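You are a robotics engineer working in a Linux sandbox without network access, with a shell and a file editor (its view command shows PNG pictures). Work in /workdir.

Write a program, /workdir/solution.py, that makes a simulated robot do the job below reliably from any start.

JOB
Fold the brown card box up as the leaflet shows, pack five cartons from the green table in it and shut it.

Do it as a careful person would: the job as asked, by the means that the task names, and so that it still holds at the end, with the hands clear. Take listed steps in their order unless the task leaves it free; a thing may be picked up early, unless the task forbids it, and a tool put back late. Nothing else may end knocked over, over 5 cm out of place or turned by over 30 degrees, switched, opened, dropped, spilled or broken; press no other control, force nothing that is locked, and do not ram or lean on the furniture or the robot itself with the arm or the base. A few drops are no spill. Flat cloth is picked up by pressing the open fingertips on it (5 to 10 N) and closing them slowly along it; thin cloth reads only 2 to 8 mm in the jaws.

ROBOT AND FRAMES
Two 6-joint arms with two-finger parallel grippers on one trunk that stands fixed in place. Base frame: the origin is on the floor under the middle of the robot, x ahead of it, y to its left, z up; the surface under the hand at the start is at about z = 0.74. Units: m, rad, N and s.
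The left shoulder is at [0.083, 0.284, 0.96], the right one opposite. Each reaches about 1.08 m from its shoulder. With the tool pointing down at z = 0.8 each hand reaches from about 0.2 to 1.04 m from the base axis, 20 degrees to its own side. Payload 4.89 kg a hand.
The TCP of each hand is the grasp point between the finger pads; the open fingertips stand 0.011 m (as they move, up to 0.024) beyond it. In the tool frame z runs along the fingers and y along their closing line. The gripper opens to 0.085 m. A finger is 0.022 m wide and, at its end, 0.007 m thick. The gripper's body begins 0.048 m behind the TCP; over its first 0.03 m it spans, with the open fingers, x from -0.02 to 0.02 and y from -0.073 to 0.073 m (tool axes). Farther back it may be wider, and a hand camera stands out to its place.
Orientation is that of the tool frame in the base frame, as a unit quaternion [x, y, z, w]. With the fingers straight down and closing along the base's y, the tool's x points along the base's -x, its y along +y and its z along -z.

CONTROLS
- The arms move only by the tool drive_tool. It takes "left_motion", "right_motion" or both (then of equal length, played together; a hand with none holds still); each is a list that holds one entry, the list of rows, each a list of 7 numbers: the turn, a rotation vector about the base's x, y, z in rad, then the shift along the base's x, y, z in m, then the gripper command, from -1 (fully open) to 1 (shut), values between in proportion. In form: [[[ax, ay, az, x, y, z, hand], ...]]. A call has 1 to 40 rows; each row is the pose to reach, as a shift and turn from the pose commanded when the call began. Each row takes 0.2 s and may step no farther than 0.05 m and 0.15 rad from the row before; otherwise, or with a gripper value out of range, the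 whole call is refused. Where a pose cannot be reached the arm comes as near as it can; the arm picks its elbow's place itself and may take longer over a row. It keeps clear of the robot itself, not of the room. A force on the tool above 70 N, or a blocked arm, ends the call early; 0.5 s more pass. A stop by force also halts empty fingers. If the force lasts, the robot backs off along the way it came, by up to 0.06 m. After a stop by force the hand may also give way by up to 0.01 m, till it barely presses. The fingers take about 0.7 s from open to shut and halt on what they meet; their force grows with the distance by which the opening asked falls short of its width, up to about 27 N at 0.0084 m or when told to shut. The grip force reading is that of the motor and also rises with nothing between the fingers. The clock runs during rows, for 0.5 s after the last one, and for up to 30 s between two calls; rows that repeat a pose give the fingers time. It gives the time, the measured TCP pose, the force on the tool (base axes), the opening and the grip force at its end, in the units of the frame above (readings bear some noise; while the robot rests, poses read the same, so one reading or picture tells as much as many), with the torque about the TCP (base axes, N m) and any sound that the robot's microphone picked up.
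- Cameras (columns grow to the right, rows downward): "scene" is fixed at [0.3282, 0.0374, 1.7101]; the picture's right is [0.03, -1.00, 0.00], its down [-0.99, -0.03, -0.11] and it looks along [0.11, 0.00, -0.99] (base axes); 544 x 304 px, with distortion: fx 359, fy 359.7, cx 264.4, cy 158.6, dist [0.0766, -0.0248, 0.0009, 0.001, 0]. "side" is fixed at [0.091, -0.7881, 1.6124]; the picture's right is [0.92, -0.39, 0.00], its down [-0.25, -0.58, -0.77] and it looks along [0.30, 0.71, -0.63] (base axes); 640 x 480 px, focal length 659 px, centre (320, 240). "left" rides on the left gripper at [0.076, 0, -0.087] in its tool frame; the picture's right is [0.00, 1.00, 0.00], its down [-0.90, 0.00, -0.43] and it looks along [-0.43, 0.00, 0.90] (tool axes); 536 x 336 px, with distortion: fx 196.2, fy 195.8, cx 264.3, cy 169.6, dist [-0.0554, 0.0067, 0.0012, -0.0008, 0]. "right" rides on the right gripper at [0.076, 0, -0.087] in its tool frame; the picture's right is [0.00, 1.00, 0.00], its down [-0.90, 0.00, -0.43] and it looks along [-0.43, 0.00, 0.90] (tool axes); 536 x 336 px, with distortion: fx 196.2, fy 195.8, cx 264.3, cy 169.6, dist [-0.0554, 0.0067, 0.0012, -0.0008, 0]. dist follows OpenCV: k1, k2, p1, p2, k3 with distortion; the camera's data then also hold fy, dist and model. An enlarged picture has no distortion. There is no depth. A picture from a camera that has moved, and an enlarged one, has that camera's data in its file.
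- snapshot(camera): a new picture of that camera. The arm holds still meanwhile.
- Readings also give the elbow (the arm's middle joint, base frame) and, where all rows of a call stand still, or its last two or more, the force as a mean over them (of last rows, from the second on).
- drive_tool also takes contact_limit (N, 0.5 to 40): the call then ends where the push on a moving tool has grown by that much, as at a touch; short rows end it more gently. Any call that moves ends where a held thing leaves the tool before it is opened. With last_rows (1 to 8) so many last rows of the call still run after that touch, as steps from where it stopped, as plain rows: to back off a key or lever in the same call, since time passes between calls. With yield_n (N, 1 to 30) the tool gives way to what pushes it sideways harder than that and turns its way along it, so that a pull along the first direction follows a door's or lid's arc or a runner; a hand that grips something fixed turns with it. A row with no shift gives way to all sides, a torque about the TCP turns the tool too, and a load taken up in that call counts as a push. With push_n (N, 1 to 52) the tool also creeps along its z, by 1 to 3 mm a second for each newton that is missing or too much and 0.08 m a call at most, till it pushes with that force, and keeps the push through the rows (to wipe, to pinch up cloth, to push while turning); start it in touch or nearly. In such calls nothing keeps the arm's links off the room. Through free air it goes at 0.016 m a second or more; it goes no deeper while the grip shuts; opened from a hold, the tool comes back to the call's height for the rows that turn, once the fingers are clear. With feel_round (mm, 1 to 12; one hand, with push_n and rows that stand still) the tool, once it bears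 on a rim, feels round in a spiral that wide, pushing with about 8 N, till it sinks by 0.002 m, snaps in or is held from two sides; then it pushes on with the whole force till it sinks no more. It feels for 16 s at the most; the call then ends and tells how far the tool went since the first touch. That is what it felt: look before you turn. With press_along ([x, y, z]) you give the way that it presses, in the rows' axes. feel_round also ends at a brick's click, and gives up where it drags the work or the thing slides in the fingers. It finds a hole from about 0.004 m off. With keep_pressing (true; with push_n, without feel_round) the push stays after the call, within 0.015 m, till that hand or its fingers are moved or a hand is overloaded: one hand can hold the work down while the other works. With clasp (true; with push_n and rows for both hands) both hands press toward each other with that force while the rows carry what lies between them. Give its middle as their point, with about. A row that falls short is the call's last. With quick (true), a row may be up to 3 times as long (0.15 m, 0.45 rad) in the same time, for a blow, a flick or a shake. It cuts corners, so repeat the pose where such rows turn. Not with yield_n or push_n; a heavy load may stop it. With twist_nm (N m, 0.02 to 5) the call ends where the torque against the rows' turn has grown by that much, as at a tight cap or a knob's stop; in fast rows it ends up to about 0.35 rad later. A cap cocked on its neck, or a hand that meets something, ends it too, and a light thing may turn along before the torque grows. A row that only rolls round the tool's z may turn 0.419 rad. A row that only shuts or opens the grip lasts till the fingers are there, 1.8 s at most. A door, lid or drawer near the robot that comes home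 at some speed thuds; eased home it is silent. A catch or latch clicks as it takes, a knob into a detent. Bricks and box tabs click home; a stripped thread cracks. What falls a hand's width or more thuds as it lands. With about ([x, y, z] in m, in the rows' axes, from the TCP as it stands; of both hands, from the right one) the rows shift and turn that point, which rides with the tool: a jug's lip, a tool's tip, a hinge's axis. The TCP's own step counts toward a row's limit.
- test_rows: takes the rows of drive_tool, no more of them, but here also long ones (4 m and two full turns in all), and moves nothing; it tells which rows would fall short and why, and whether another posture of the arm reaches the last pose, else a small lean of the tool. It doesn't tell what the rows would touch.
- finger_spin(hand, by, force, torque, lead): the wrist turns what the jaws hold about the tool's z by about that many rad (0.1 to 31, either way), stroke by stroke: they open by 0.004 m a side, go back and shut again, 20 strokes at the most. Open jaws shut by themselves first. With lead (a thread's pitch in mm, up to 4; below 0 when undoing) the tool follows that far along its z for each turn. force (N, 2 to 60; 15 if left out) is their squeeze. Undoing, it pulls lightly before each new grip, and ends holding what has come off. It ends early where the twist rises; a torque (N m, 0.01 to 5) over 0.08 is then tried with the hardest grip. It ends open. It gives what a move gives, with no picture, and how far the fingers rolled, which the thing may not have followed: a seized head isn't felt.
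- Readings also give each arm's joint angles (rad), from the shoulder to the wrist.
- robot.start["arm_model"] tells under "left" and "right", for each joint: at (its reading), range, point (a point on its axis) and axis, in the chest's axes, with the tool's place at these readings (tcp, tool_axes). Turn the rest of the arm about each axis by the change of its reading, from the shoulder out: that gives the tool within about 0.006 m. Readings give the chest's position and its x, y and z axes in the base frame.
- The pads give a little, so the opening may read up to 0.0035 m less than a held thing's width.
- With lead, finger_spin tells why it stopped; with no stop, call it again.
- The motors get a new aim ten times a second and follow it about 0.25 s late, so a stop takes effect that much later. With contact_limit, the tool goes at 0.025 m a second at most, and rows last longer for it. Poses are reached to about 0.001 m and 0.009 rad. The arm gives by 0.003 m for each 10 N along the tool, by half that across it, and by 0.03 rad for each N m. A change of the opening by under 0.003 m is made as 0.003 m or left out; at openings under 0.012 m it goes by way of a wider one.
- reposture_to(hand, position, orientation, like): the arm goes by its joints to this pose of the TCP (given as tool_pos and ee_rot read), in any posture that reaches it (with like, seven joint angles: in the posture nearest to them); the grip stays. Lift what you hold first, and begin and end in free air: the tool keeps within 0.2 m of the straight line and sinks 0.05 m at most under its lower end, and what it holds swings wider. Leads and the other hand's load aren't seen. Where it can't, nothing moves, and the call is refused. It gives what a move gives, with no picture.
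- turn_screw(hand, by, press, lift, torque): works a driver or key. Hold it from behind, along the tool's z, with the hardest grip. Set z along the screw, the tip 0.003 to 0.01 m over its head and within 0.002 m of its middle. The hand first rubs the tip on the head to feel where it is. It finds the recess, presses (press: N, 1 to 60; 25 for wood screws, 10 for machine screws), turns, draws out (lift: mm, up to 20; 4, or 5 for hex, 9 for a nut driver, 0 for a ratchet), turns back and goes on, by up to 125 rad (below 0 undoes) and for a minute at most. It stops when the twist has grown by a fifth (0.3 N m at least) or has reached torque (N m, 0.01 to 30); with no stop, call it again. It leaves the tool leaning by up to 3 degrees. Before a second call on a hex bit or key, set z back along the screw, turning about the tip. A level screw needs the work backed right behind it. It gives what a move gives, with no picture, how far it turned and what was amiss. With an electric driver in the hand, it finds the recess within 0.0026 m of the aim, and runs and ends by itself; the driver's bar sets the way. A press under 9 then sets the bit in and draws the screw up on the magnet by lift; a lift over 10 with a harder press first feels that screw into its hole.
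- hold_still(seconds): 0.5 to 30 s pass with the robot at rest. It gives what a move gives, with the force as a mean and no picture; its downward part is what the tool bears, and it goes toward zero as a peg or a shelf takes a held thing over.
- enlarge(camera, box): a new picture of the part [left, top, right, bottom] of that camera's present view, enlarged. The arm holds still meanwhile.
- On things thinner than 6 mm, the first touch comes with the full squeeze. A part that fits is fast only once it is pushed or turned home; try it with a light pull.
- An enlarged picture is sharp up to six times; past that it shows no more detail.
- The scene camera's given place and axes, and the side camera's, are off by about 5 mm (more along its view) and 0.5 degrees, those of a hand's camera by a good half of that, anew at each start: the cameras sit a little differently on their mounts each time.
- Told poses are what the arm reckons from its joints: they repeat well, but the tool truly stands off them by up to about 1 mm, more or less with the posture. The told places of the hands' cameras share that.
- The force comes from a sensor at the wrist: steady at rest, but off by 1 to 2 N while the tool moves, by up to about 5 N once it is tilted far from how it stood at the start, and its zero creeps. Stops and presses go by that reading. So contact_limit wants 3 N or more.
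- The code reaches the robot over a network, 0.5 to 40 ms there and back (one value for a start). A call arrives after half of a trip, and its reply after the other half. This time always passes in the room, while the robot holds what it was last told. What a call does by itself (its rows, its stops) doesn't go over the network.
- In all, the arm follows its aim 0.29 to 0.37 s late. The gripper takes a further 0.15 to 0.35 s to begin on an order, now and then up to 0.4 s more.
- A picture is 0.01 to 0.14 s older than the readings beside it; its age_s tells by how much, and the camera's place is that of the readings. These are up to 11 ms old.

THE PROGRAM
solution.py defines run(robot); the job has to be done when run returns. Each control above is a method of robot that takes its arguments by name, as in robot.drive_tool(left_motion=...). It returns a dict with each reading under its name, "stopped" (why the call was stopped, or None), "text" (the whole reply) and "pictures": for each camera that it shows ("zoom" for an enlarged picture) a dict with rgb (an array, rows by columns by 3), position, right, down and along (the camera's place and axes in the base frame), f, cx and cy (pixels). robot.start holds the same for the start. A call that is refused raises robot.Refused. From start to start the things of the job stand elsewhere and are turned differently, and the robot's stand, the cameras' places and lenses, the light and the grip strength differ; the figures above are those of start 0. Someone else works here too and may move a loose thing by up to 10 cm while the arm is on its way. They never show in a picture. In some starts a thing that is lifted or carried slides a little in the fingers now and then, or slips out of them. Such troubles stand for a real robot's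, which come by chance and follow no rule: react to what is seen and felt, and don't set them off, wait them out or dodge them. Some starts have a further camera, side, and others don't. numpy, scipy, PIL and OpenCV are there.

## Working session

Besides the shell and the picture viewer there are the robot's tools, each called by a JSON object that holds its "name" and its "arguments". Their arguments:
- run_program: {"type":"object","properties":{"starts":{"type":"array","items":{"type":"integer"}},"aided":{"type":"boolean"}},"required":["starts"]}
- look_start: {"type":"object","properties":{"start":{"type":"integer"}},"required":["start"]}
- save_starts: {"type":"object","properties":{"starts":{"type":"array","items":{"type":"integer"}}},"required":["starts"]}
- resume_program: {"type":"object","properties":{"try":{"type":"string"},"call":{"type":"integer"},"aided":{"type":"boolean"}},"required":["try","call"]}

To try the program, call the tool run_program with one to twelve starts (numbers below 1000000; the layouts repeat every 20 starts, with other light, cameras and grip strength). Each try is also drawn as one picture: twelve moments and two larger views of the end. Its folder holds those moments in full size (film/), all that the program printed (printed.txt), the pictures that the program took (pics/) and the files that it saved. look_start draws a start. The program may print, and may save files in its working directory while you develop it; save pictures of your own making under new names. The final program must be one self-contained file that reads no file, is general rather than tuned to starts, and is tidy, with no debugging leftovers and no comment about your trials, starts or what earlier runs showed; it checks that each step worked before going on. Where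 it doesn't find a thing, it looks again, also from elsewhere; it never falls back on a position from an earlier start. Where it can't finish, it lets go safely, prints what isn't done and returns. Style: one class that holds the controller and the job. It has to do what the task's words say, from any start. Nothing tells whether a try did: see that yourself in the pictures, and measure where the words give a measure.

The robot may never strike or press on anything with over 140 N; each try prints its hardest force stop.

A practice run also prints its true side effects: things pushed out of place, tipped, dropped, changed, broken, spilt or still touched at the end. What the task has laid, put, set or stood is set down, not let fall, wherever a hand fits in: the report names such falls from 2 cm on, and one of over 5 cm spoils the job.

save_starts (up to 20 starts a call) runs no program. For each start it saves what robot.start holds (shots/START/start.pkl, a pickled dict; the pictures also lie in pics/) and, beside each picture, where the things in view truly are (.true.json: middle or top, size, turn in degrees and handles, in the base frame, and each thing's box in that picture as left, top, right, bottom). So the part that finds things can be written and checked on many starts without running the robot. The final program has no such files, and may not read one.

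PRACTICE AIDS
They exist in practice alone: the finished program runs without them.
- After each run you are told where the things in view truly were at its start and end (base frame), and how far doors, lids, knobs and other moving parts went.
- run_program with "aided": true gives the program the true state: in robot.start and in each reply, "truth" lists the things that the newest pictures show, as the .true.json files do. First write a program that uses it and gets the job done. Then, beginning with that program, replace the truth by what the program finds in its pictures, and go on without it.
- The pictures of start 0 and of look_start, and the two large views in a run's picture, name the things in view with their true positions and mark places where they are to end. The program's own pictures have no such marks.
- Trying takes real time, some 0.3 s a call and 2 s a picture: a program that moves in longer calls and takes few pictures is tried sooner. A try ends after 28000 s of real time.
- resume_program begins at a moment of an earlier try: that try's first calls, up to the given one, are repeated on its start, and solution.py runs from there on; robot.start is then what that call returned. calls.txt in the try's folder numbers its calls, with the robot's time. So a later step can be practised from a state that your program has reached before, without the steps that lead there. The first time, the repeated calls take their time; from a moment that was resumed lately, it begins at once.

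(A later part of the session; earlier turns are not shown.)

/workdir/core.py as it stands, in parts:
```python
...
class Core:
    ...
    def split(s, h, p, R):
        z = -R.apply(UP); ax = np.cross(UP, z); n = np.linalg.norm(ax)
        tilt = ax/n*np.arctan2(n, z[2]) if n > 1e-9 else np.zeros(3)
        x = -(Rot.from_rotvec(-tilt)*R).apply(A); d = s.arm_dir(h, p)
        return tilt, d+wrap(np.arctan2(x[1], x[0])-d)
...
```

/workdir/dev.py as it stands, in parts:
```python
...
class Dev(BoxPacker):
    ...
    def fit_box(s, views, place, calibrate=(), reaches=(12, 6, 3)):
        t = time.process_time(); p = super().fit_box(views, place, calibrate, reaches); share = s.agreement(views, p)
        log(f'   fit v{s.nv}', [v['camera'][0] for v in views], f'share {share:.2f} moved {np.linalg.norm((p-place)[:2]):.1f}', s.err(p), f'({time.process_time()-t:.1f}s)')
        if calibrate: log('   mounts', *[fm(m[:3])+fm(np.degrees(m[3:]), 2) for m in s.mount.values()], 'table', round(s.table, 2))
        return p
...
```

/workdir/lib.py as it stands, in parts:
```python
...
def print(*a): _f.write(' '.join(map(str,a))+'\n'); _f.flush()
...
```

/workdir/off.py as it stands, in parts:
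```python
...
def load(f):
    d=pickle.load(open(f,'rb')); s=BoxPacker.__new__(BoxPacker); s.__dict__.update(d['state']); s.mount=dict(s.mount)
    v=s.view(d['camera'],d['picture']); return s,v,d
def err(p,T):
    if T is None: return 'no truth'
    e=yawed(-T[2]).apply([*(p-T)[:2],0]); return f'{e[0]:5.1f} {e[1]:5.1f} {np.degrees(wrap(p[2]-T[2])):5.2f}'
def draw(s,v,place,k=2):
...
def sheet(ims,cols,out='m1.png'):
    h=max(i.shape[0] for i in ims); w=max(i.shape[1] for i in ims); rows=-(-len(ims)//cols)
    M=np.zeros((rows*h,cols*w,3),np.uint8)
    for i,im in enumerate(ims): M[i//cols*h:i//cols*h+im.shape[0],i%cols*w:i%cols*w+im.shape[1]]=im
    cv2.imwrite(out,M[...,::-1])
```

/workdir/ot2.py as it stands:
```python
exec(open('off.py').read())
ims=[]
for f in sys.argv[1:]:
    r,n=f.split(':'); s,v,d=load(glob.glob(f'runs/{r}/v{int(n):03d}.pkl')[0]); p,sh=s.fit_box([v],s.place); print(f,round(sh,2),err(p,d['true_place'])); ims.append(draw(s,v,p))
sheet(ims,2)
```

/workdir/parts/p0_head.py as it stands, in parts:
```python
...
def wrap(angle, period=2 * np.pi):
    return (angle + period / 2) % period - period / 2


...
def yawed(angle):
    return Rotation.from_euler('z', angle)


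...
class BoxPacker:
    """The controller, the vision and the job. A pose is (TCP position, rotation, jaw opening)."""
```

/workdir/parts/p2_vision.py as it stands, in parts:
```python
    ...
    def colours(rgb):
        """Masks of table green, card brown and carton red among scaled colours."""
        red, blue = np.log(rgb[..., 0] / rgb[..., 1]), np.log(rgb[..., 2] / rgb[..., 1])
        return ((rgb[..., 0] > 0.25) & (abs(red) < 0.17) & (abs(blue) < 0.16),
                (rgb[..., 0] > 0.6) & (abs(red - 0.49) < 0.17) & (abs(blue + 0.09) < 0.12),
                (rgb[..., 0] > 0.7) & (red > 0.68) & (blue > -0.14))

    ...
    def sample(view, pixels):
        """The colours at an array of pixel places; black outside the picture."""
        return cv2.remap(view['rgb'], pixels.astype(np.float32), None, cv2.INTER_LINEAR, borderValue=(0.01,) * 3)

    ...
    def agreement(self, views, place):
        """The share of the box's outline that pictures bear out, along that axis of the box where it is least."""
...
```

View /workdir/runs/037_start13/film.png

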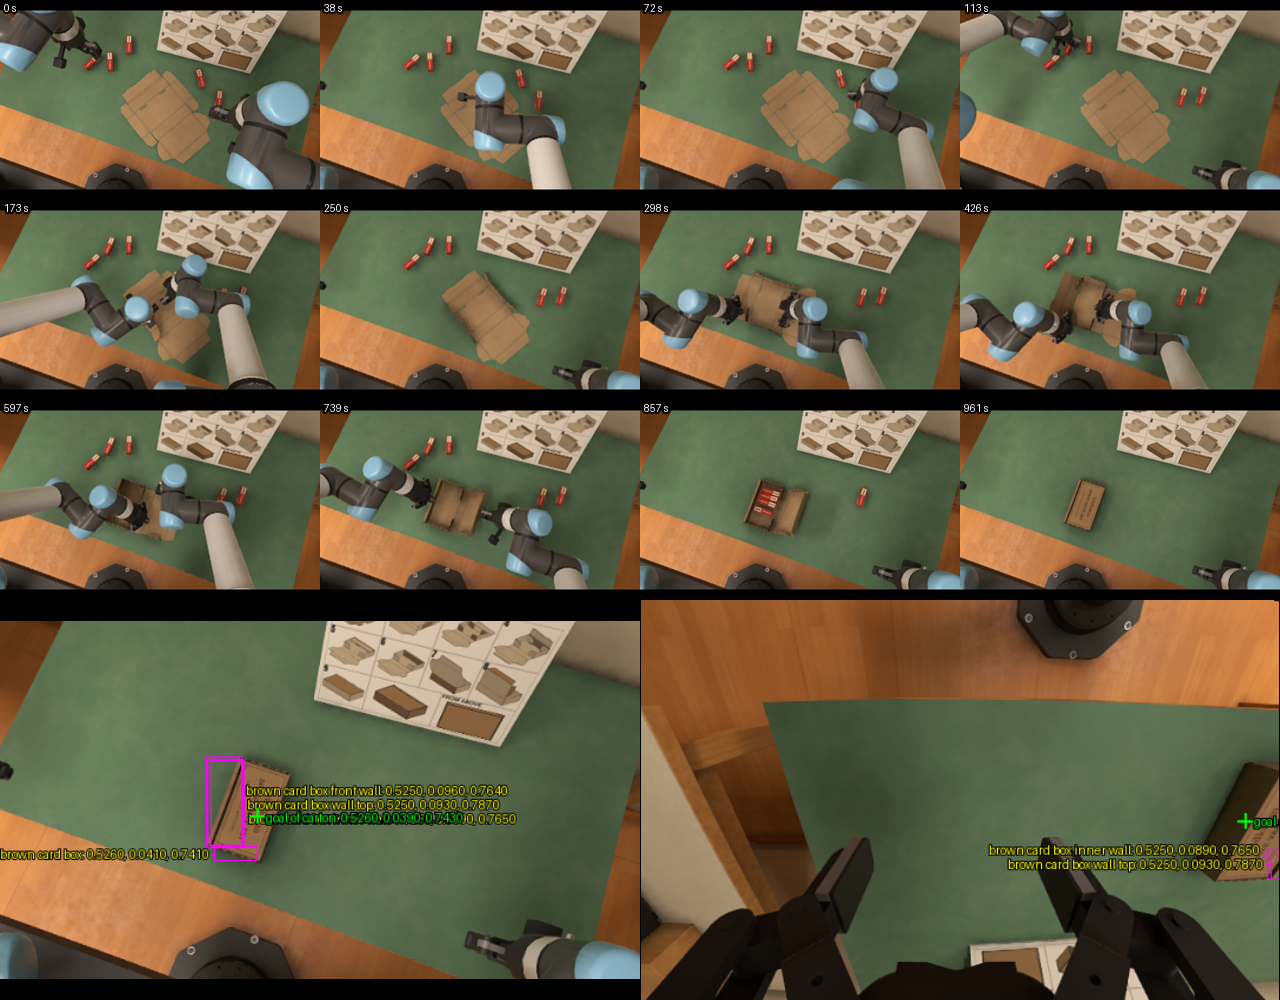

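```bash
cd /workdir && ./lg 037_start13 | grep -v '^#' | cut -c1-170; echo; ./lg 037_start0 | sed -n '/== back/,$p' | cut -c1-200
```

```text
== calibrate at call 0
   fit v3 ['s'] share 0.93 moved 2.9 err [1.8 -12.9] -0.31 tilt 0  (0.1s)
   fit v9 ['s', 'l', 'l', 'l', 'r', 'r', 'r'] share 0.98 moved 11.4 err [0.3 -1.6] 0.01 tilt 0  (1.1s)
   mounts [1.7 1.5 11.2][-0.41 0.40 -0.29] [-0.4 -1.2 -3.9][-0.06 -0.32 0.19] [0.5 1.1 4.5][-0.39 0.08 0.02] table 740.0
   fit v10 ['r'] share 0.97 moved 0.0 err [0.3 -1.7] -0.01 tilt 0  (0.1s)
   fit v10 ['s', 'l', 'l', 'l', 'r', 'r', 'r'] share 0.98 moved 0.0 err [0.3 -1.7] 0.01 tilt 0  (0.6s)
   mounts [1.7 1.5 11.2][-0.41 0.40 -0.29] [-0.4 -1.3 -3.8][-0.06 -0.32 0.19] [0.5 1.0 4.6][-0.39 0.08 0.02] table 739.92
== arrange at call 23
   fit v13 ['s'] share 0.93 moved 1.0 err [0.3 -1.5] -0.04 tilt 0  (0.1s)
   cartons [750 -220] [684 -322] [688 176] [786 124] [658 248] edge 356.0 work None
   carton v14 score 0.80 at [683 -323] moved [-1.0 -1.0] err [1.2 0.7] 1 z 0.751 tilt 0
   carton v15 score 0.78 at [747 -221] moved [-3.0 -1.0] err [-0.3 1.4] -1 z 0.751 tilt 0
   carton v16 score 0.82 at [686 175] moved [-2.0 -1.0] err [0.4 0.9] -1 z 0.751 tilt 0
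== sides at call 54
   fit v18 ['r', 'l'] share 0.96 moved 0.5 err [0.7 -1.5] 0.05 tilt 0  (0.2s)
   fit v20 ['l', 'r'] share 0.95 moved 1.8 err [0.1 -1.7] -0.01 tilt 0 rbe=-14 rfe=-14 rs=87 (0.2s)
   fit v21 ['l'] share 0.94 moved 3.7 err [1.7 -1.7] -0.10 tilt 0 lbe=-14 lfe=-14 ls=87 rbe=-14 rs=87 (0.1s)
   measure {('side', 1): 90.0, ('side', -1): 88.0} err [1.7 -1.7] -0.10 tilt 0 lbe=-14 lfe=-14 ls=87 rbe=-14 rs=87
== arrange at call 97
   fit v24 ['s'] share 0.87 moved 2.3 err [1.3 -1.4] 0.10 tilt 0 lbe=-14 ls=87 rbe=-14 (0.1s)
   cartons [698 -332] [732 -408] [786 124] [658 248] [750 206] edge 356.0 work [536.          40.           3.14159265]
   fit v25 ['r'] share 0.92 moved 0.8 err [0.6 -1.1] -0.15 tilt 0 lbe=-14 lfe=-14 ls=87 (0.1s)
== ears at call 109
   fit v27 ['r', 'l'] share 0.84 moved 1.3 err [0.4 -2.0] 0.02 tilt 0 lbe=-14 ls=87 rbe=-14 rfe=-14 rs=87 (0.2s)
   fit v29 ['l', 'r'] share 0.90 moved 1.9 err [-0.4 -0.5] -0.18 tilt 0 lfe=78 ls=85 rbe=-14 rfe=79 rs=85 (0.2s)
   fit v30 ['l'] share 0.98 moved 2.2 err [0.2 -1.7] 0.01 tilt 0 lbe=88 lfe=78 ls=83 rbe=88 rfe=79 rs=83 (0.1s)
   measure {('ear', 1, -1): 78.0, ('ear', 1, 1): 87.0, ('ear', -1, -1): 79.0, ('ear', -1, 1): 87.0} err [0.2 -1.7] 0.01 tilt 0 lbe=88 lfe=78 ls=83 rbe=88 rfe=79 rs=83
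== front at call 142
   fit v32 ['r', 'l'] share 0.98 moved 0.2 err [0.5 -2.0] 0.08 tilt 0 lbe=88 lfe=78 rbe=88 rfe=79 rs=83 (0.2s)
   fit v33 ['l'] share 0.97 moved 2.3 err [0.7 -1.4] 0.09 tilt 0 fw=89 iw=92 lbe=88 lfe=90 ls=90 rbe=88 wt=87 (0.1s)
   measure {'front': 90.0} err [0.7 -1.4] 0.09 tilt 0 fw=89 iw=92 lbe=88 lfe=90 ls=90 rbe=88 wt=87
== lid_panels at call 181
   fit v35 ['l', 'r'] share 0.98 moved 1.0 err [-0.2 -1.1] 0.11 tilt 0 lbe=88 ls=90 rbe=88 wt=87 (0.2s)
   fit v37 ['l', 'r'] share 0.96 moved 2.4 err [-0.3 -1.4] -0.05 tilt 0 lbe=88 rbe=88 rlw=97 rs=90 wt=87 (0.2s)
   fit v39 ['l', 'r'] share 0.98 moved 1.2 err [-0.7 -1.2] -0.31 tilt 0 lbe=88 llw=96 ls=90 rbe=88 rlw=97 wt=87 (0.2s)
   fit v40 ['l'] share 0.97 moved 4.2 err [1.2 -1.4] -0.09 tilt 0 fw=89 iw=92 lbe=88 lfe=90 llw=96 ls=90 rbe=88 wt=87 (0.1s)
   measure {('wing', 1): 100.0, ('wing', -1): 96.0, 'flap': 66.0} err [1.2 -1.4] -0.09 tilt 0 fw=89 iw=92 lbe=88 lfe=90 llw=96 ls=90 rbe=88 wt=87
== back at call 242
   fit v42 ['l', 'r'] share 0.98 moved 1.1 err [0.6 -0.7] 0.03 tilt 0 fw=89 iw=92 lfe=90 ls=90 flap=66 rfe=90 rs=90 wt=87 (0.2s)
   fit v43 ['l'] share 0.96 moved 2.2 err [1.4 -1.6] -0.07 tilt 0 bw=23 iw=92 lbe=88 lfe=90 llw=96 ls=90 flap=58 wt=87 (0.1s)
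   measure {'back': 23.0} err [1.4 -1.6] -0.07 tilt 0 bw=23 iw=92 lbe=88 lfe=90 llw=96 ls=90 flap=58 wt=87
   fit v45 ['l', 'r'] share 0.98 moved 1.6 err [0.4 -0.3] -0.07 tilt 0 fw=89 iw=92 lfe=90 llw=96 flap=58 rfe=90 rlw=97 wt=87 (0.2s)
   fit v46 ['l'] share 0.96 moved 1.8 err [1.8 -1.3] -0.09 tilt 0 bw=45 lbe=88 lfe=90 llw=96 ls=90 flap=64 rlw=97 wt=87 (0.1s)
   measure {'back': 47.0} err [1.8 -1.3] -0.09 tilt 0 bw=45 lbe=88 lfe=90 llw=96 ls=90 flap=64 rlw=97 wt=87
== pack at call 274
   carton v47 score 0.81 at [750 204] moved [0.0 -2.0] err [-1.0 1.0] -2 z 0.751 tilt 0
   fit v48 ['l'] share 0.96 moved 1.8 err [0.1 -0.8] 0.06 tilt 0 bw=45 fw=89 iw=92 lbe=88 lfe=90 llw=96 ls=90 wt=87 (0.1s)
   carton v49 score 0.53 at [588 34] moved [0.0 -5.0] err [2.5 0.8] 0 z 0.754 tilt 0
   carton v50 score 0.83 at [658 248] moved [0.0 0.0] err [-0.4 0.9] 0 z 0.751 tilt 0
   fit v51 ['l'] share 0.96 moved 0.8 err [0.9 -0.8] 0.08 tilt 0 bw=45 fw=89 iw=92 lbe=88 lfe=90 ls=90 rbe=88 wt=87 (0.1s)
   carton v52 score 0.53 at [549 34] moved [0.0 -5.0] err [3.2 -0.0] 0 z 0.754 tilt 0
   carton v53 score 0.82 at [788 125] moved [2.0 1.0] err [0.7 1.9] 0 z 0.751 tilt 0
   fit v54 ['l'] share 0.56 moved 1.0 err [1.9 -0.8] 0.09 tilt 0 bw=45 fw=89 iw=92 lbe=88 lfe=90 rbe=88 rfe=90 rs=90 wt=87 (0.1s)
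   carton v55 score 0.52 at [524 36] moved [0.0 -2.0] err [2.6 0.0] 0 z 0.754 tilt 0
   carton v56 score 0.82 at [732 -407] moved [0.0 1.0] err [0.0 1.0] 0 z 0.751 tilt 0
   fit v57 ['r'] share 0.79 moved 1.3 err [2.6 -1.9] -1.03 tilt 0 bw=45 fw=89 iw=92 rbe=88 rfe=90 rlw=97 rs=90 wt=87 (0.1s)
   carton v58 score 0.45 at [499 42] moved [-1.0 3.0] err [-2.5 -1.2] -0 z 0.754 tilt 0
!! FAILED the carton has moved
   fit v61 ['s'] share 0.97 moved 3.1 err [0.3 -0.9] 0.07 tilt 0 fw=89 iw=92 lfe=90 flap=64 rfe=90 rlw=97 wt=87 (0.1s)
   cartons [700 -332] edge 356.0 work [536.          40.           3.14159265]
   carton v62 score 0.82 at [699 -332] moved [-1.0 0.0] err [0.0 0.0] 0 z 0.751 tilt 0
   fit v63 ['r'] share 0.59 moved 2.9 err [3.0 -1.4] -0.36 tilt 0 bw=45 fw=89 iw=92 rbe=88 rfe=90 rlw=97 rs=90 wt=87 (0.1s)
   carton v64 score 0.39 at [460 41] moved [-1.0 3.0] err [-2.3 -1.1] 1 z 0.754 tilt 0
!! FAILED the carton has moved
   fit v67 ['s'] share 0.95 moved 3.0 err [0.4 -0.9] 0.04 tilt 0 fw=89 iw=92 lfe=90 flap=64 rfe=90 rlw=97 wt=87 (0.1s)
   cartons edge 356.0 work [536.          40.           3.14159265]
== shut at call 351
   fit v69 ['l', 'r'] share 0.98 moved 0.9 err [0.7 -0.0] 0.04 tilt 0 fw=89 iw=92 lfe=90 llw=96 flap=64 rfe=90 rlw=97 wt=87 (0.1s)
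   fit v70 ['l'] share 0.95 moved 0.5 err [0.8 -1.4] 0.04 tilt 0 bw=87 iw=92 lbe=89 lfe=90 llw=95 ls=90 lid=94 flap=85 wt=87 (0.1s)

== back at call 250
   fit v43 ['l', 'r'] share 0.95 moved 1.2 err [1.6 0.9] 0.26 tilt 0 fw=89 iw=92 lfe=90 ls=90 flap=65 rfe=90 rs=90 wt=87 (0.2s)
#255 t=687 press:280 |l [-0 -46 52] e[-0.2 -0.0 11.5] F[4 -1 35] w0.0
#256 t=688 press:284 |l [-0 -46 52] e[-1.8 0.3 11.5] F[-1 -1 34] w0.0
#257 t=689 raise_back:848 |l F[-1 -1 34] |r [0 208 22] F[-1 1 2] w33.9
#258 t=691 raise_back:849 |l F[-1 -1 35] |r [-0 206 20] F[-1 -1 5] w2.9
#259 t=695 raise_back:850 |l F[-0 -3 35] |r [-0 120 144] F[-2 2 -1] w3.2
#261 t=702 raise_back:853 |l F[-1 -2 34] |r [1 169 105] F[3 1 -0] w3.2
#262 t=705 raise_back:854 |l F[-1 -1 34] |r [0 169 107] F[0 -0 0] w40.0
#263 t=706 raise_back:855 |l F[-1 -2 34] |r [-1 167 162] F[0 0 -0] w40.0
   fit v44 ['l'] share 0.96 moved 1.4 err [1.6 0.4] 0.13 tilt 0 bw=23 iw=92 lbe=88 lfe=90 llw=96 ls=90 flap=60 wt=87 (0.1s)
   measure {'back': 22.0} err [1.6 0.4] 0.13 tilt 0 bw=23 iw=92 lbe=88 lfe=90 llw=96 ls=90 flap=60 wt=87
   fit v46 ['l', 'r'] share 0.95 moved 0.4 err [1.4 0.7] 0.19 tilt 0 fw=89 iw=92 lfe=90 llw=96 flap=60 rfe=90 rlw=96 wt=87 (0.2s)
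#272 t=727 press:280 |l [-0 -46 52] e[-0.3 -0.0 11.6] F[4 -2 36] w0.0 |r F[-1 1 3]
#273 t=728 press:284 |l [-0 -46 52] e[-2.0 0.1 11.5] F[-0 0 34] w0.0 |r F[-1 1 3]
#274 t=732 push_back_up:872 |l F[-1 -2 33] |r [0 59 112] F[-0 2 3] w0.0
#275 t=733 stand_back_up:878 |l F[-1 -3 34] |r [-0 54 113] F[-1 2 3] w0.0
#277 t=740 stand_back_up:881 |l F[-1 -1 34] |r [-1 159 73] F[-0 1 3] w0.0
#278 t=742 stand_back_up:882 |l F[-1 -0 33] |r [0 184 72] F[-1 1 3] w0.0
   fit v47 ['l'] share 0.96 moved 0.3 err [1.5 0.6] 0.09 tilt 0 bw=44 lbe=88 lfe=90 llw=96 ls=90 flap=62 rlw=96 wt=87 (0.1s)
   measure {'back': 47.0} err [1.5 0.6] 0.09 tilt 0 bw=44 lbe=88 lfe=90 llw=96 ls=90 flap=62 rlw=96 wt=87
== pack at call 282
   carton v48 score 0.83 at [587 -224] moved [-3.0 0.0] err [-1.0 0.0] 0 z 0.751 tilt 0
#287 t=763 grip_carton:941 |r [-191 267 10] F[-1 1 -0] w22.7
#288 t=770 pack_carton:1001 |r [-62 4 66] F[-0 -0 0] w22.7
   fit v49 ['r'] share 0.88 moved 1.2 err [0.9 1.6] -0.24 tilt 0 bw=44 fw=89 iw=92 lbe=88 lfe=90 llw=96 ls=90 wt=87 (0.1s)
#291 t=774 pack_carton:1010 |r [-61 4 15] F[0 0 0] w22.7
   carton v50 score 0.43 at [456 40] moved [-1.0 3.0] err [-2.8 -1.0] -0 z 0.754 tilt 0
!! FAILED the carton has moved
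   fit v53 ['s'] share 0.90 moved 3.0 err [1.2 -0.4] 0.43 tilt 0 fw=89 iw=92 lfe=90 llw=96 flap=62 rfe=90 rlw=96 wt=87 (0.1s)
   cartons [372 344] [498 430] [512 358] [440 -300] edge 200.0 work [405.          40.           3.14159265]
   carton v54 score 0.78 at [441 -299] moved [1.0 1.0] err [0.0 1.0] 2 z 0.751 tilt 0
#306 t=796 grip_carton:941 |r [-44 342 10] F[0 0 -0] w22.7
#307 t=803 pack_carton:1001 |r [-24 4 66] F[1 0 -0] w22.7
   fit v55 ['r'] share 0.81 moved 1.0 err [1.5 0.7] 0.02 tilt 0 bw=44 fw=89 iw=92 lbe=88 lfe=90 ls=90 rbe=88 wt=87 (0.1s)
#310 t=807 pack_carton:1010 |r [-24 4 15] F[0 0 0] w22.7
   carton v56 score 0.45 at [417 39] moved [-1.0 1.0] err [-0.9 -1.6] 0 z 0.754 tilt 0
!! FAILED the carton has moved
   fit v59 ['s'] share 0.91 moved 2.9 err [0.6 -0.5] 0.24 tilt 0 fw=89 iw=92 lfe=90 llw=96 flap=62 rfe=90 rlw=96 wt=87 (0.1s)
   cartons [372 344] [502 430] [512 358] edge 200.0 work [405.          40.           3.14159265]
   carton v60 score 0.78 at [514 358] moved [2.0 0.0] err [0.0 0.0] 0 z 0.751 tilt 0
#325 t=830 grip_carton:941 |l [-119 -315 10] F[-0 -1 0] w22.7
#326 t=836 pack_carton:1001 |l [15 4 66] F[-0 -0 0] w22.7
   fit v61 ['l'] share 0.95 moved 1.2 err [1.6 -0.2] 0.32 tilt 0 bw=44 fw=89 iw=92 lbe=88 lfe=90 rbe=88 rfe=90 rs=90 wt=87 (0.1s)
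#329 t=840 pack_carton:1010 |l [0 3 15] F[0 0 0] w22.7
   carton v62 score 0.51 at [393 36] moved [-1.0 -3.0] err [3.4 -0.7] 0 z 0.754 tilt 0
   carton v63 score 0.76 at [501 431] moved [-1.0 1.0] err [1.0 -0.0] 2 z 0.751 tilt 0
#338 t=855 grip_carton:941 |l [-109 -388 9] F[1 -0 1] w22.7
#339 t=860 pack_carton:1001 |l [38 3 65] F[0 -1 -0] w22.7
   fit v64 ['l'] share 0.57 moved 1.0 err [2.6 -0.6] 0.37 tilt 0 bw=44 fw=89 iw=92 rbe=88 rfe=90 rlw=96 rs=90 wt=87 (0.1s)
#342 t=865 pack_carton:1010 |l [24 4 14] F[1 -0 0] w22.7
   carton v65 score 0.51 at [369 36] moved [-1.0 -3.0] err [4.3 -0.2] -1 z 0.754 tilt 0
   carton v66 score 0.77 at [371 344] moved [-1.0 0.0] err [-1.0 0.0] 0 z 0.751 tilt 0
#351 t=880 grip_carton:941 |l [20 -301 9] F[0 -1 1] w22.7
#352 t=885 pack_carton:1001 |l [62 4 65] F[-0 -1 0] w22.7
   fit v67 ['l'] share 0.84 moved 0.5 err [2.3 -0.2] 0.36 tilt 0 bw=44 fw=89 iw=92 rbe=88 rfe=90 rlw=96 rs=90 wt=87 (0.1s)
#355 t=889 pack_carton:1010 |l [63 4 15] F[0 -0 1] w22.7
   carton v68 score 0.42 at [331 33] moved [-1.0 -5.0] err [3.9 -0.4] -1 z 0.754 tilt 0
!! FAILED the carton has moved
```

```bash
cd /workdir && python3 ot2.py 037_start0:64 037_start0:65 037_start13:63 037_start13:64 037_start0:68 037_start13:70 && python3 -c "
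import cv2; m=cv2.imread('m1.png'); cv2.imwrite('m1.png',cv2.resize(m,None,fx=.75,fy=.75,interpolation=cv2.INTER_AREA))"
```

```text
Traceback (most recent call last):
  File "/workdir/ot2.py", line 4, in <module>
    r,n=f.split(':'); s,v,d=load(glob.glob(f'runs/{r}/v{int(n):03d}.pkl')[0]); p,sh=s.fit_box([v],s.place); print(f,round(sh,2),err(p,d['true_place'])); ims.append(draw(s,v,p))
                                                                               ^^^^
ValueError: too many values to unpack (expected 2)
```

View /workdir/m1.png

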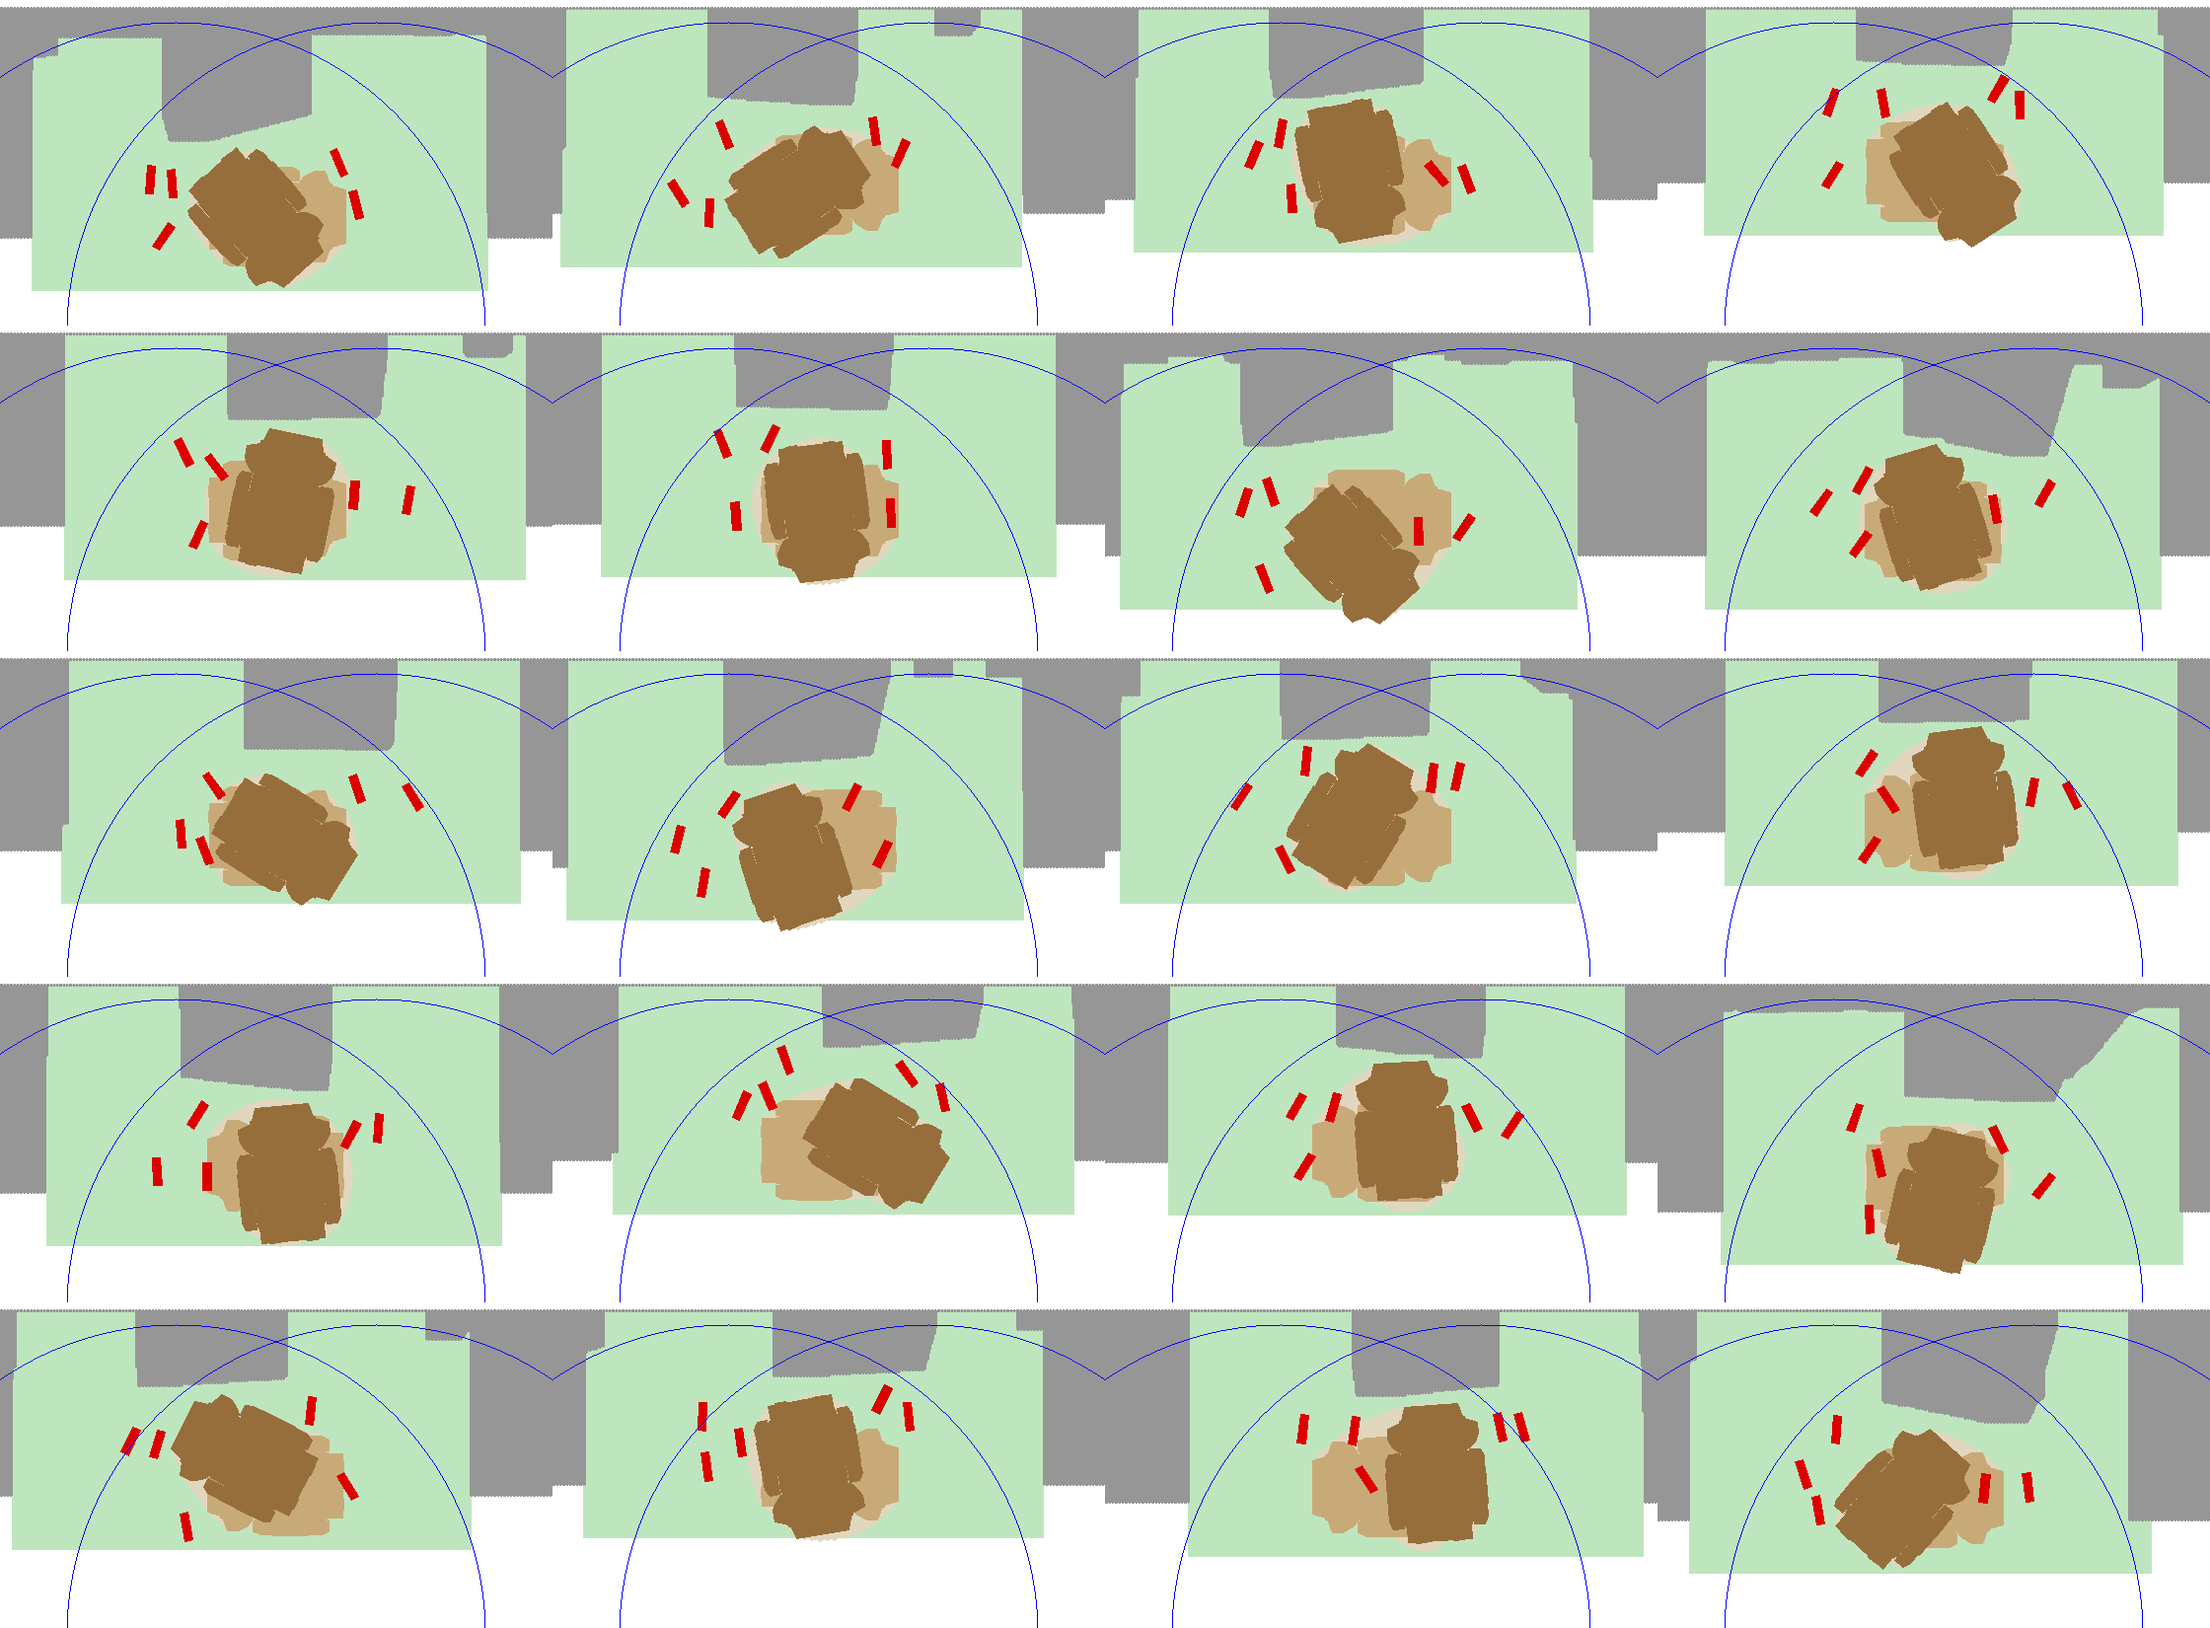

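```bash
cd /workdir && cat > ot2.py <<'EOF'
exec(open('off.py').read())
ims=[]
for f in sys.argv[1:]:
    r,n=f.split(':'); s,v,d=load(glob.glob(f'runs/{r}/v{int(n):03d}.pkl')[0]); p=s.fit_box([v],s.place); print(f,round(s.agreement([v],p),2),err(p,d['true_place'])); ims.append(cv2.resize(draw(s,v,p),None,fx=.7,fy=.7,interpolation=cv2.INTER_AREA))
sheet(ims,2)
EOF
rm m1.png; python3 ot2.py 037_start0:64 037_start0:65 037_start13:63 037_start13:64 037_start0:68 037_start13:70
```

```text
037_start0:64 0.57   2.6  -0.6  0.37
037_start0:65 0.96   1.3  -0.2  0.30
037_start13:63 0.59   3.0  -1.4 -0.36
037_start13:64 0.76   3.1  -1.0 -0.08
037_start0:68 0.86   2.0  -0.2  0.41
037_start13:70 0.95   0.8  -1.4  0.04
```

View /workdir/m1.png

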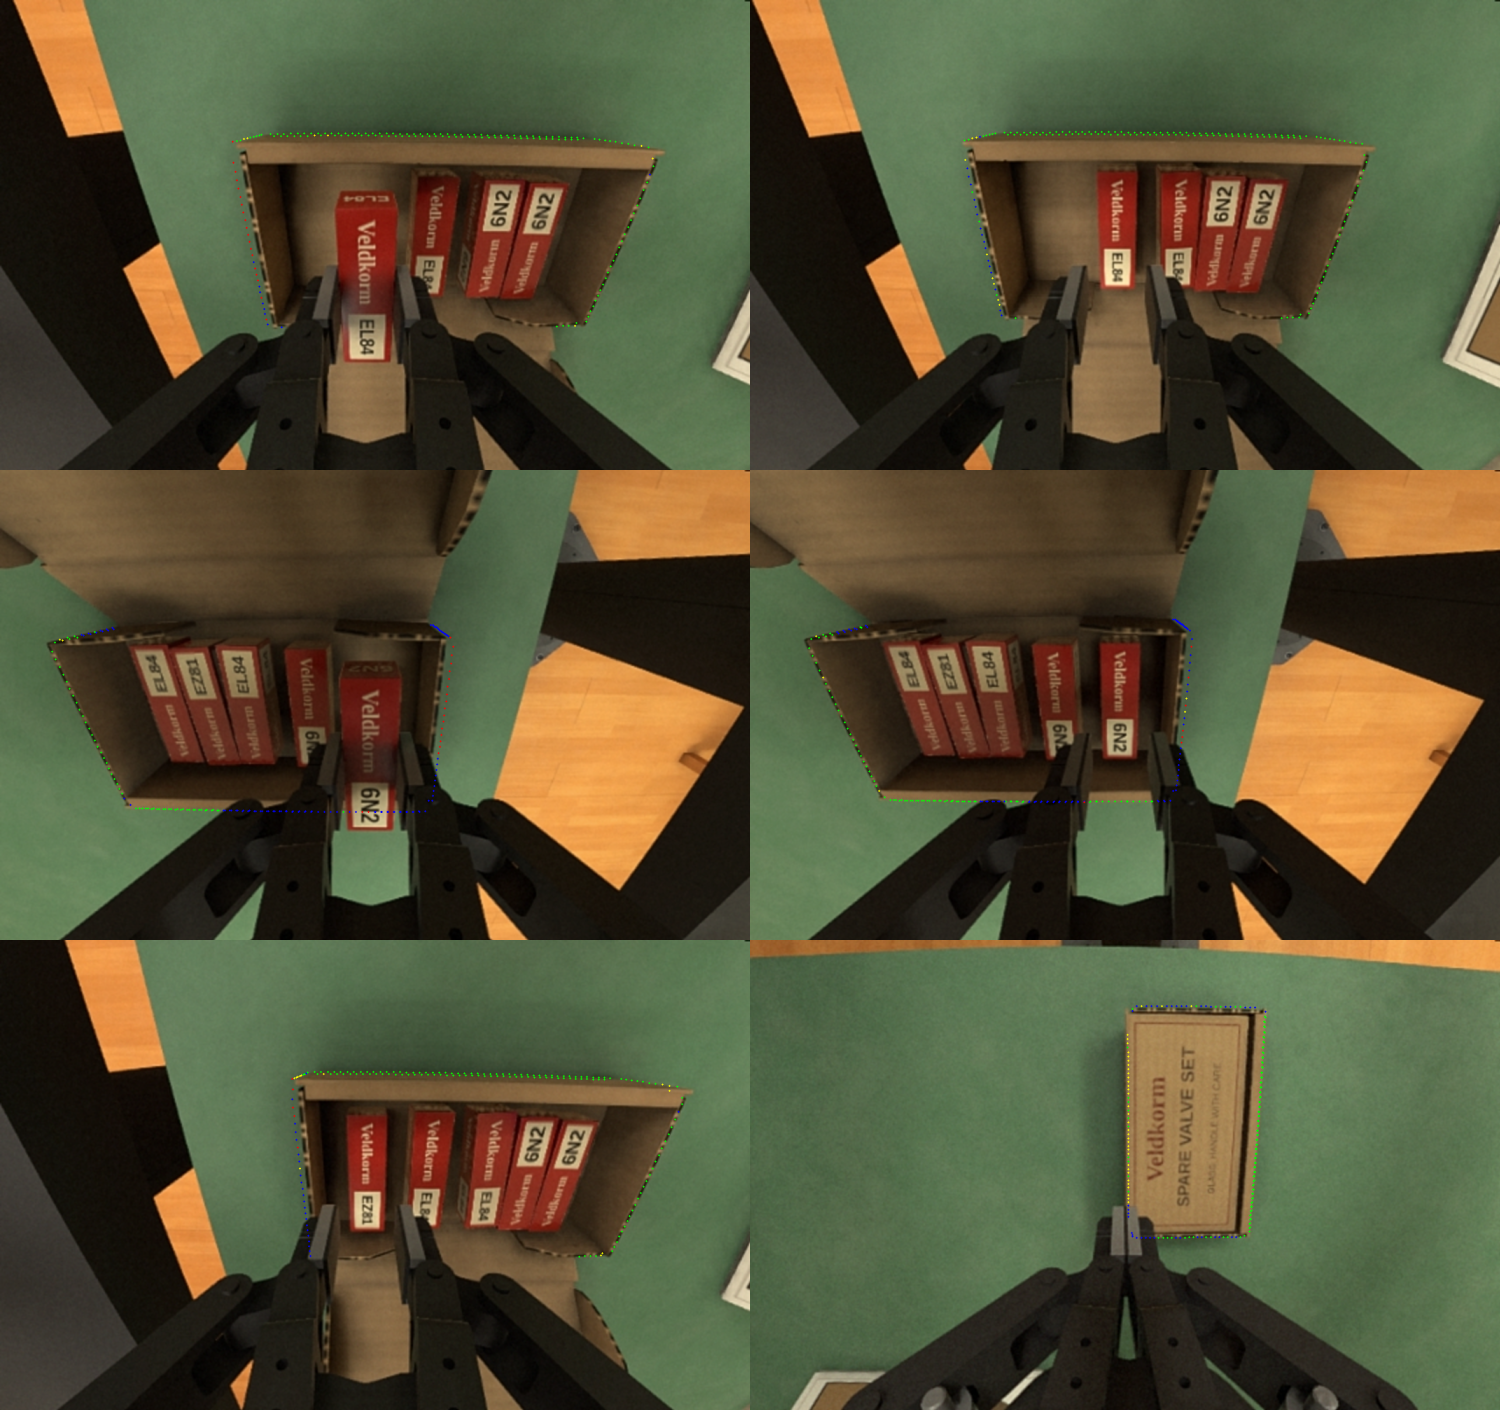

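```bash
cd /workdir && cat > ot4.py <<'EOF'
exec(open('off.py').read())
old=BoxPacker.card_edges
def new(self, view, pixels, normals, reach):
    steps = np.arange(-reach - 6, reach + 3.1, 0.5)
    rgb = self.sample(view, pixels[:, None] + steps[:, None] * normals[:, None])
    green, brown, _ = self.colours(rgb)
    change = np.linalg.norm(rgb[:, 3:] + rgb[:, 2:-1] - rgb[:, 1:-2] - rgb[:, :-3], axis=2) / 2   # between i+1 and i+2
    i = np.arange(10, len(steps) - 8)
    before, peak, after = change[:, i - 1], change[:, i], change[:, i + 1]
    card = brown[:, i - 10] | brown[:, i - 7] | brown[:, i - 4] | brown[:, i-2]
    edge = (peak > np.maximum(np.maximum(before, after), TH)) & card & ~green[:, i - 1] & green[:, i + 5] & green[:, i + 8]
    best = np.arange(len(edge)), (edge * i).argmax(1)
    offsets = steps[i] + 0.75 + 0.25 * (after - before) / np.maximum(2 * peak - before - after, 1e-3)
    return pixels + normals * offsets[best][:, None], edge[best]
def evaluate(r):
    fs=sorted(glob.glob(f'runs/{r}/v*.pkl')); L=[load(f) for f in fs]
    cal=[(s,v,d) for s,v,d in L if d['by'][0]=='calibrate']; sc=[(s,v,d) for s,v,d in L if d['camera']=='scene' and 'calibrate' in d['by']][-1:]
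    cal=[c for c in cal if c[2]['camera']!='scene']+sc
    s=cal[0][0]; s.table=L[-1][0].table; p=s.fit_box([c[1] for c in cal],s.place,tuple(s.mount),(14,9,5,3)); mount=dict(s.mount)
    print(r,'cal',err(p,cal[0][2]['true_place']),[np.round(m[:3],1) for m in mount.values()])
    E={}
    for s,v,d in L:
        if 'calibrate' in d['by'] or 'pick_carton' in d['by'] or d['true_place'] is None or ('survey' in d['by'] and d['camera']!='scene'): continue
        s.mount=mount; T=d['true_place']; p=s.fit_box([v],T+[2,-2,0.005]); e=yawed(-T[2]).apply([*(p-T)[:2],0])
        key=[b for b in d['by'] if b[0]!='<' and b not in('approach','look_at_carton')][0]
        E.setdefault(key,[]).append((e[0],e[1],np.degrees(wrap(p[2]-T[2])),s.agreement([v],p)))
    for k,e in E.items():
        e=np.array(e); print(f'   {k:13s} n={len(e):2d} mean {e[:,0].mean():5.1f} {e[:,1].mean():5.1f} sd {e[:,0].std():4.1f} {e[:,1].std():4.1f} yaw max {abs(e[:,2]).max():4.2f} agree min {e[:,3].min():.2f}')
for r in ('037_start13','037_start0'):
  for TH in (0,0.15):
    BoxPacker.card_edges=new if TH else old; print('TH',TH,end=' '); evaluate(r)
EOF
python3 ot4.py
```

```text
TH 0 037_start13 cal   0.3  -1.6  0.01 [array([ 1.7,  1.5, 11.3]), array([-0.4, -1.3, -3.8]), array([0.5, 1. , 4.6])]
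   survey        n= 4 mean   0.6  -1.2 sd  0.4  0.3 yaw max 0.10 agree min 0.87
   fold_panel    n=10 mean  -0.1  -1.3 sd  0.5  0.3 yaw max 0.34 agree min 0.89
   overhead      n= 7 mean   1.2  -1.5 sd  0.5  0.2 yaw max 0.10 agree min 0.94
   drag_box      n= 1 mean   0.5  -1.2 sd  0.0  0.0 yaw max 0.16 agree min 0.92
   fold_ears     n= 4 mean   0.1  -1.4 sd  0.4  0.8 yaw max 0.18 agree min 0.74
   fold_front    n= 2 mean  -0.2  -3.3 sd  0.6  1.4 yaw max 0.89 agree min 0.84
   raise_back    n= 2 mean   0.4  -1.0 sd  0.1  0.5 yaw max 0.16 agree min 0.92
   push_back_up  n= 4 mean   0.6  -0.8 sd  0.3  0.9 yaw max 0.53 agree min 0.28
   pack_carton   n=10 mean   1.6  -1.0 sd  1.0  0.4 yaw max 0.99 agree min 0.57
TH 0.15 037_start13 cal   0.3  -1.6  0.01 [array([ 1.8,  1.2, 10.6]), array([-0.5, -1.1, -3.9]), array([0.5, 1.1, 4.5])]
   survey        n= 4 mean   0.5  -1.0 sd  0.4  0.5 yaw max 0.08 agree min 0.87
   fold_panel    n=10 mean  -0.3  -1.2 sd  0.7  0.6 yaw max 0.42 agree min 0.92
   overhead      n= 7 mean   0.5  -1.5 sd  0.6  0.2 yaw max 0.15 agree min 0.76
   drag_box      n= 1 mean   0.4  -1.1 sd  0.0  0.0 yaw max 0.14 agree min 0.92
   fold_ears     n= 4 mean   0.0  -1.6 sd  0.4  0.5 yaw max 0.22 agree min 0.76
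   fold_front    n= 2 mean   1.6  -3.3 sd  1.1  1.5 yaw max 1.48 agree min 0.83
   raise_back    n= 2 mean  -0.6  -1.1 sd  0.1  0.3 yaw max 0.59 agree min 0.92
   push_back_up  n= 4 mean  -0.3  -1.0 sd  0.4  0.6 yaw max 0.38 agree min 0.47
   pack_carton   n=10 mean  -0.0  -0.8 sd  0.6  0.2 yaw max 0.25 agree min 0.81
TH 0 037_start0 cal   0.1  -0.2  0.08 [array([-1.2, -1.3,  3.3]), array([0.8, 0.6, 5.3]), array([ 2.3, -0.7,  0.4])]
   survey        n= 4 mean   0.4  -0.2 sd  0.5  0.2 yaw max 0.41 agree min 0.83
   fold_panel    n=10 mean   0.5  -0.3 sd  0.4  0.5 yaw max 0.37 agree min 0.91
   overhead      n= 6 mean   0.9  -0.0 sd  0.6  0.5 yaw max 0.23 agree min 0.96
   drag_box      n= 1 mean  -0.6   0.3 sd  0.0  0.0 yaw max 0.17 agree min 0.93
   fold_ears     n= 4 mean   0.3  -0.1 sd  0.2  0.6 yaw max 0.13 agree min 0.84
   fold_front    n= 2 mean   0.3  -1.0 sd  0.2  0.0 yaw max 0.09 agree min 0.93
   raise_back    n= 2 mean   1.6   1.0 sd  0.2  0.4 yaw max 0.49 agree min 0.81
   push_back_up  n= 2 mean   1.4   0.5 sd  0.1  0.2 yaw max 0.24 agree min 0.28
   pack_carton   n=10 mean   1.7   0.2 sd  0.5  0.6 yaw max 0.40 agree min 0.59
TH 0.15 037_start0 cal   0.1  -0.1  0.08 [array([-1.4, -1.4,  2.9]), array([0.8, 0.7, 5.3]), array([ 2.3, -0.7,  0.4])]
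   survey        n= 4 mean   0.2  -0.1 sd  0.2  0.1 yaw max 0.55 agree min 0.83
   fold_panel    n=10 mean   0.4  -0.1 sd  0.4  0.5 yaw max 0.32 agree min 0.91
   overhead      n= 6 mean   0.1   0.0 sd  0.4  0.5 yaw max 0.24 agree min 0.91
   drag_box      n= 1 mean  -0.2  -0.0 sd  0.0  0.0 yaw max 0.01 agree min 0.93
   fold_ears     n= 4 mean   0.2  -0.3 sd  0.3  0.6 yaw max 0.15 agree min 0.86
   fold_front    n= 2 mean   0.4  -1.0 sd  0.2  0.0 yaw max 0.06 agree min 0.93
   raise_back    n= 2 mean   0.5   0.8 sd  0.1  0.9 yaw max 0.03 agree min 0.75
   push_back_up  n= 2 mean   0.1   0.1 sd  0.0  0.5 yaw max 0.46 agree min 0.17
   pack_carton   n=10 mean   0.2   0.1 sd  0.3  0.4 yaw max 0.48 agree min 0.78
```

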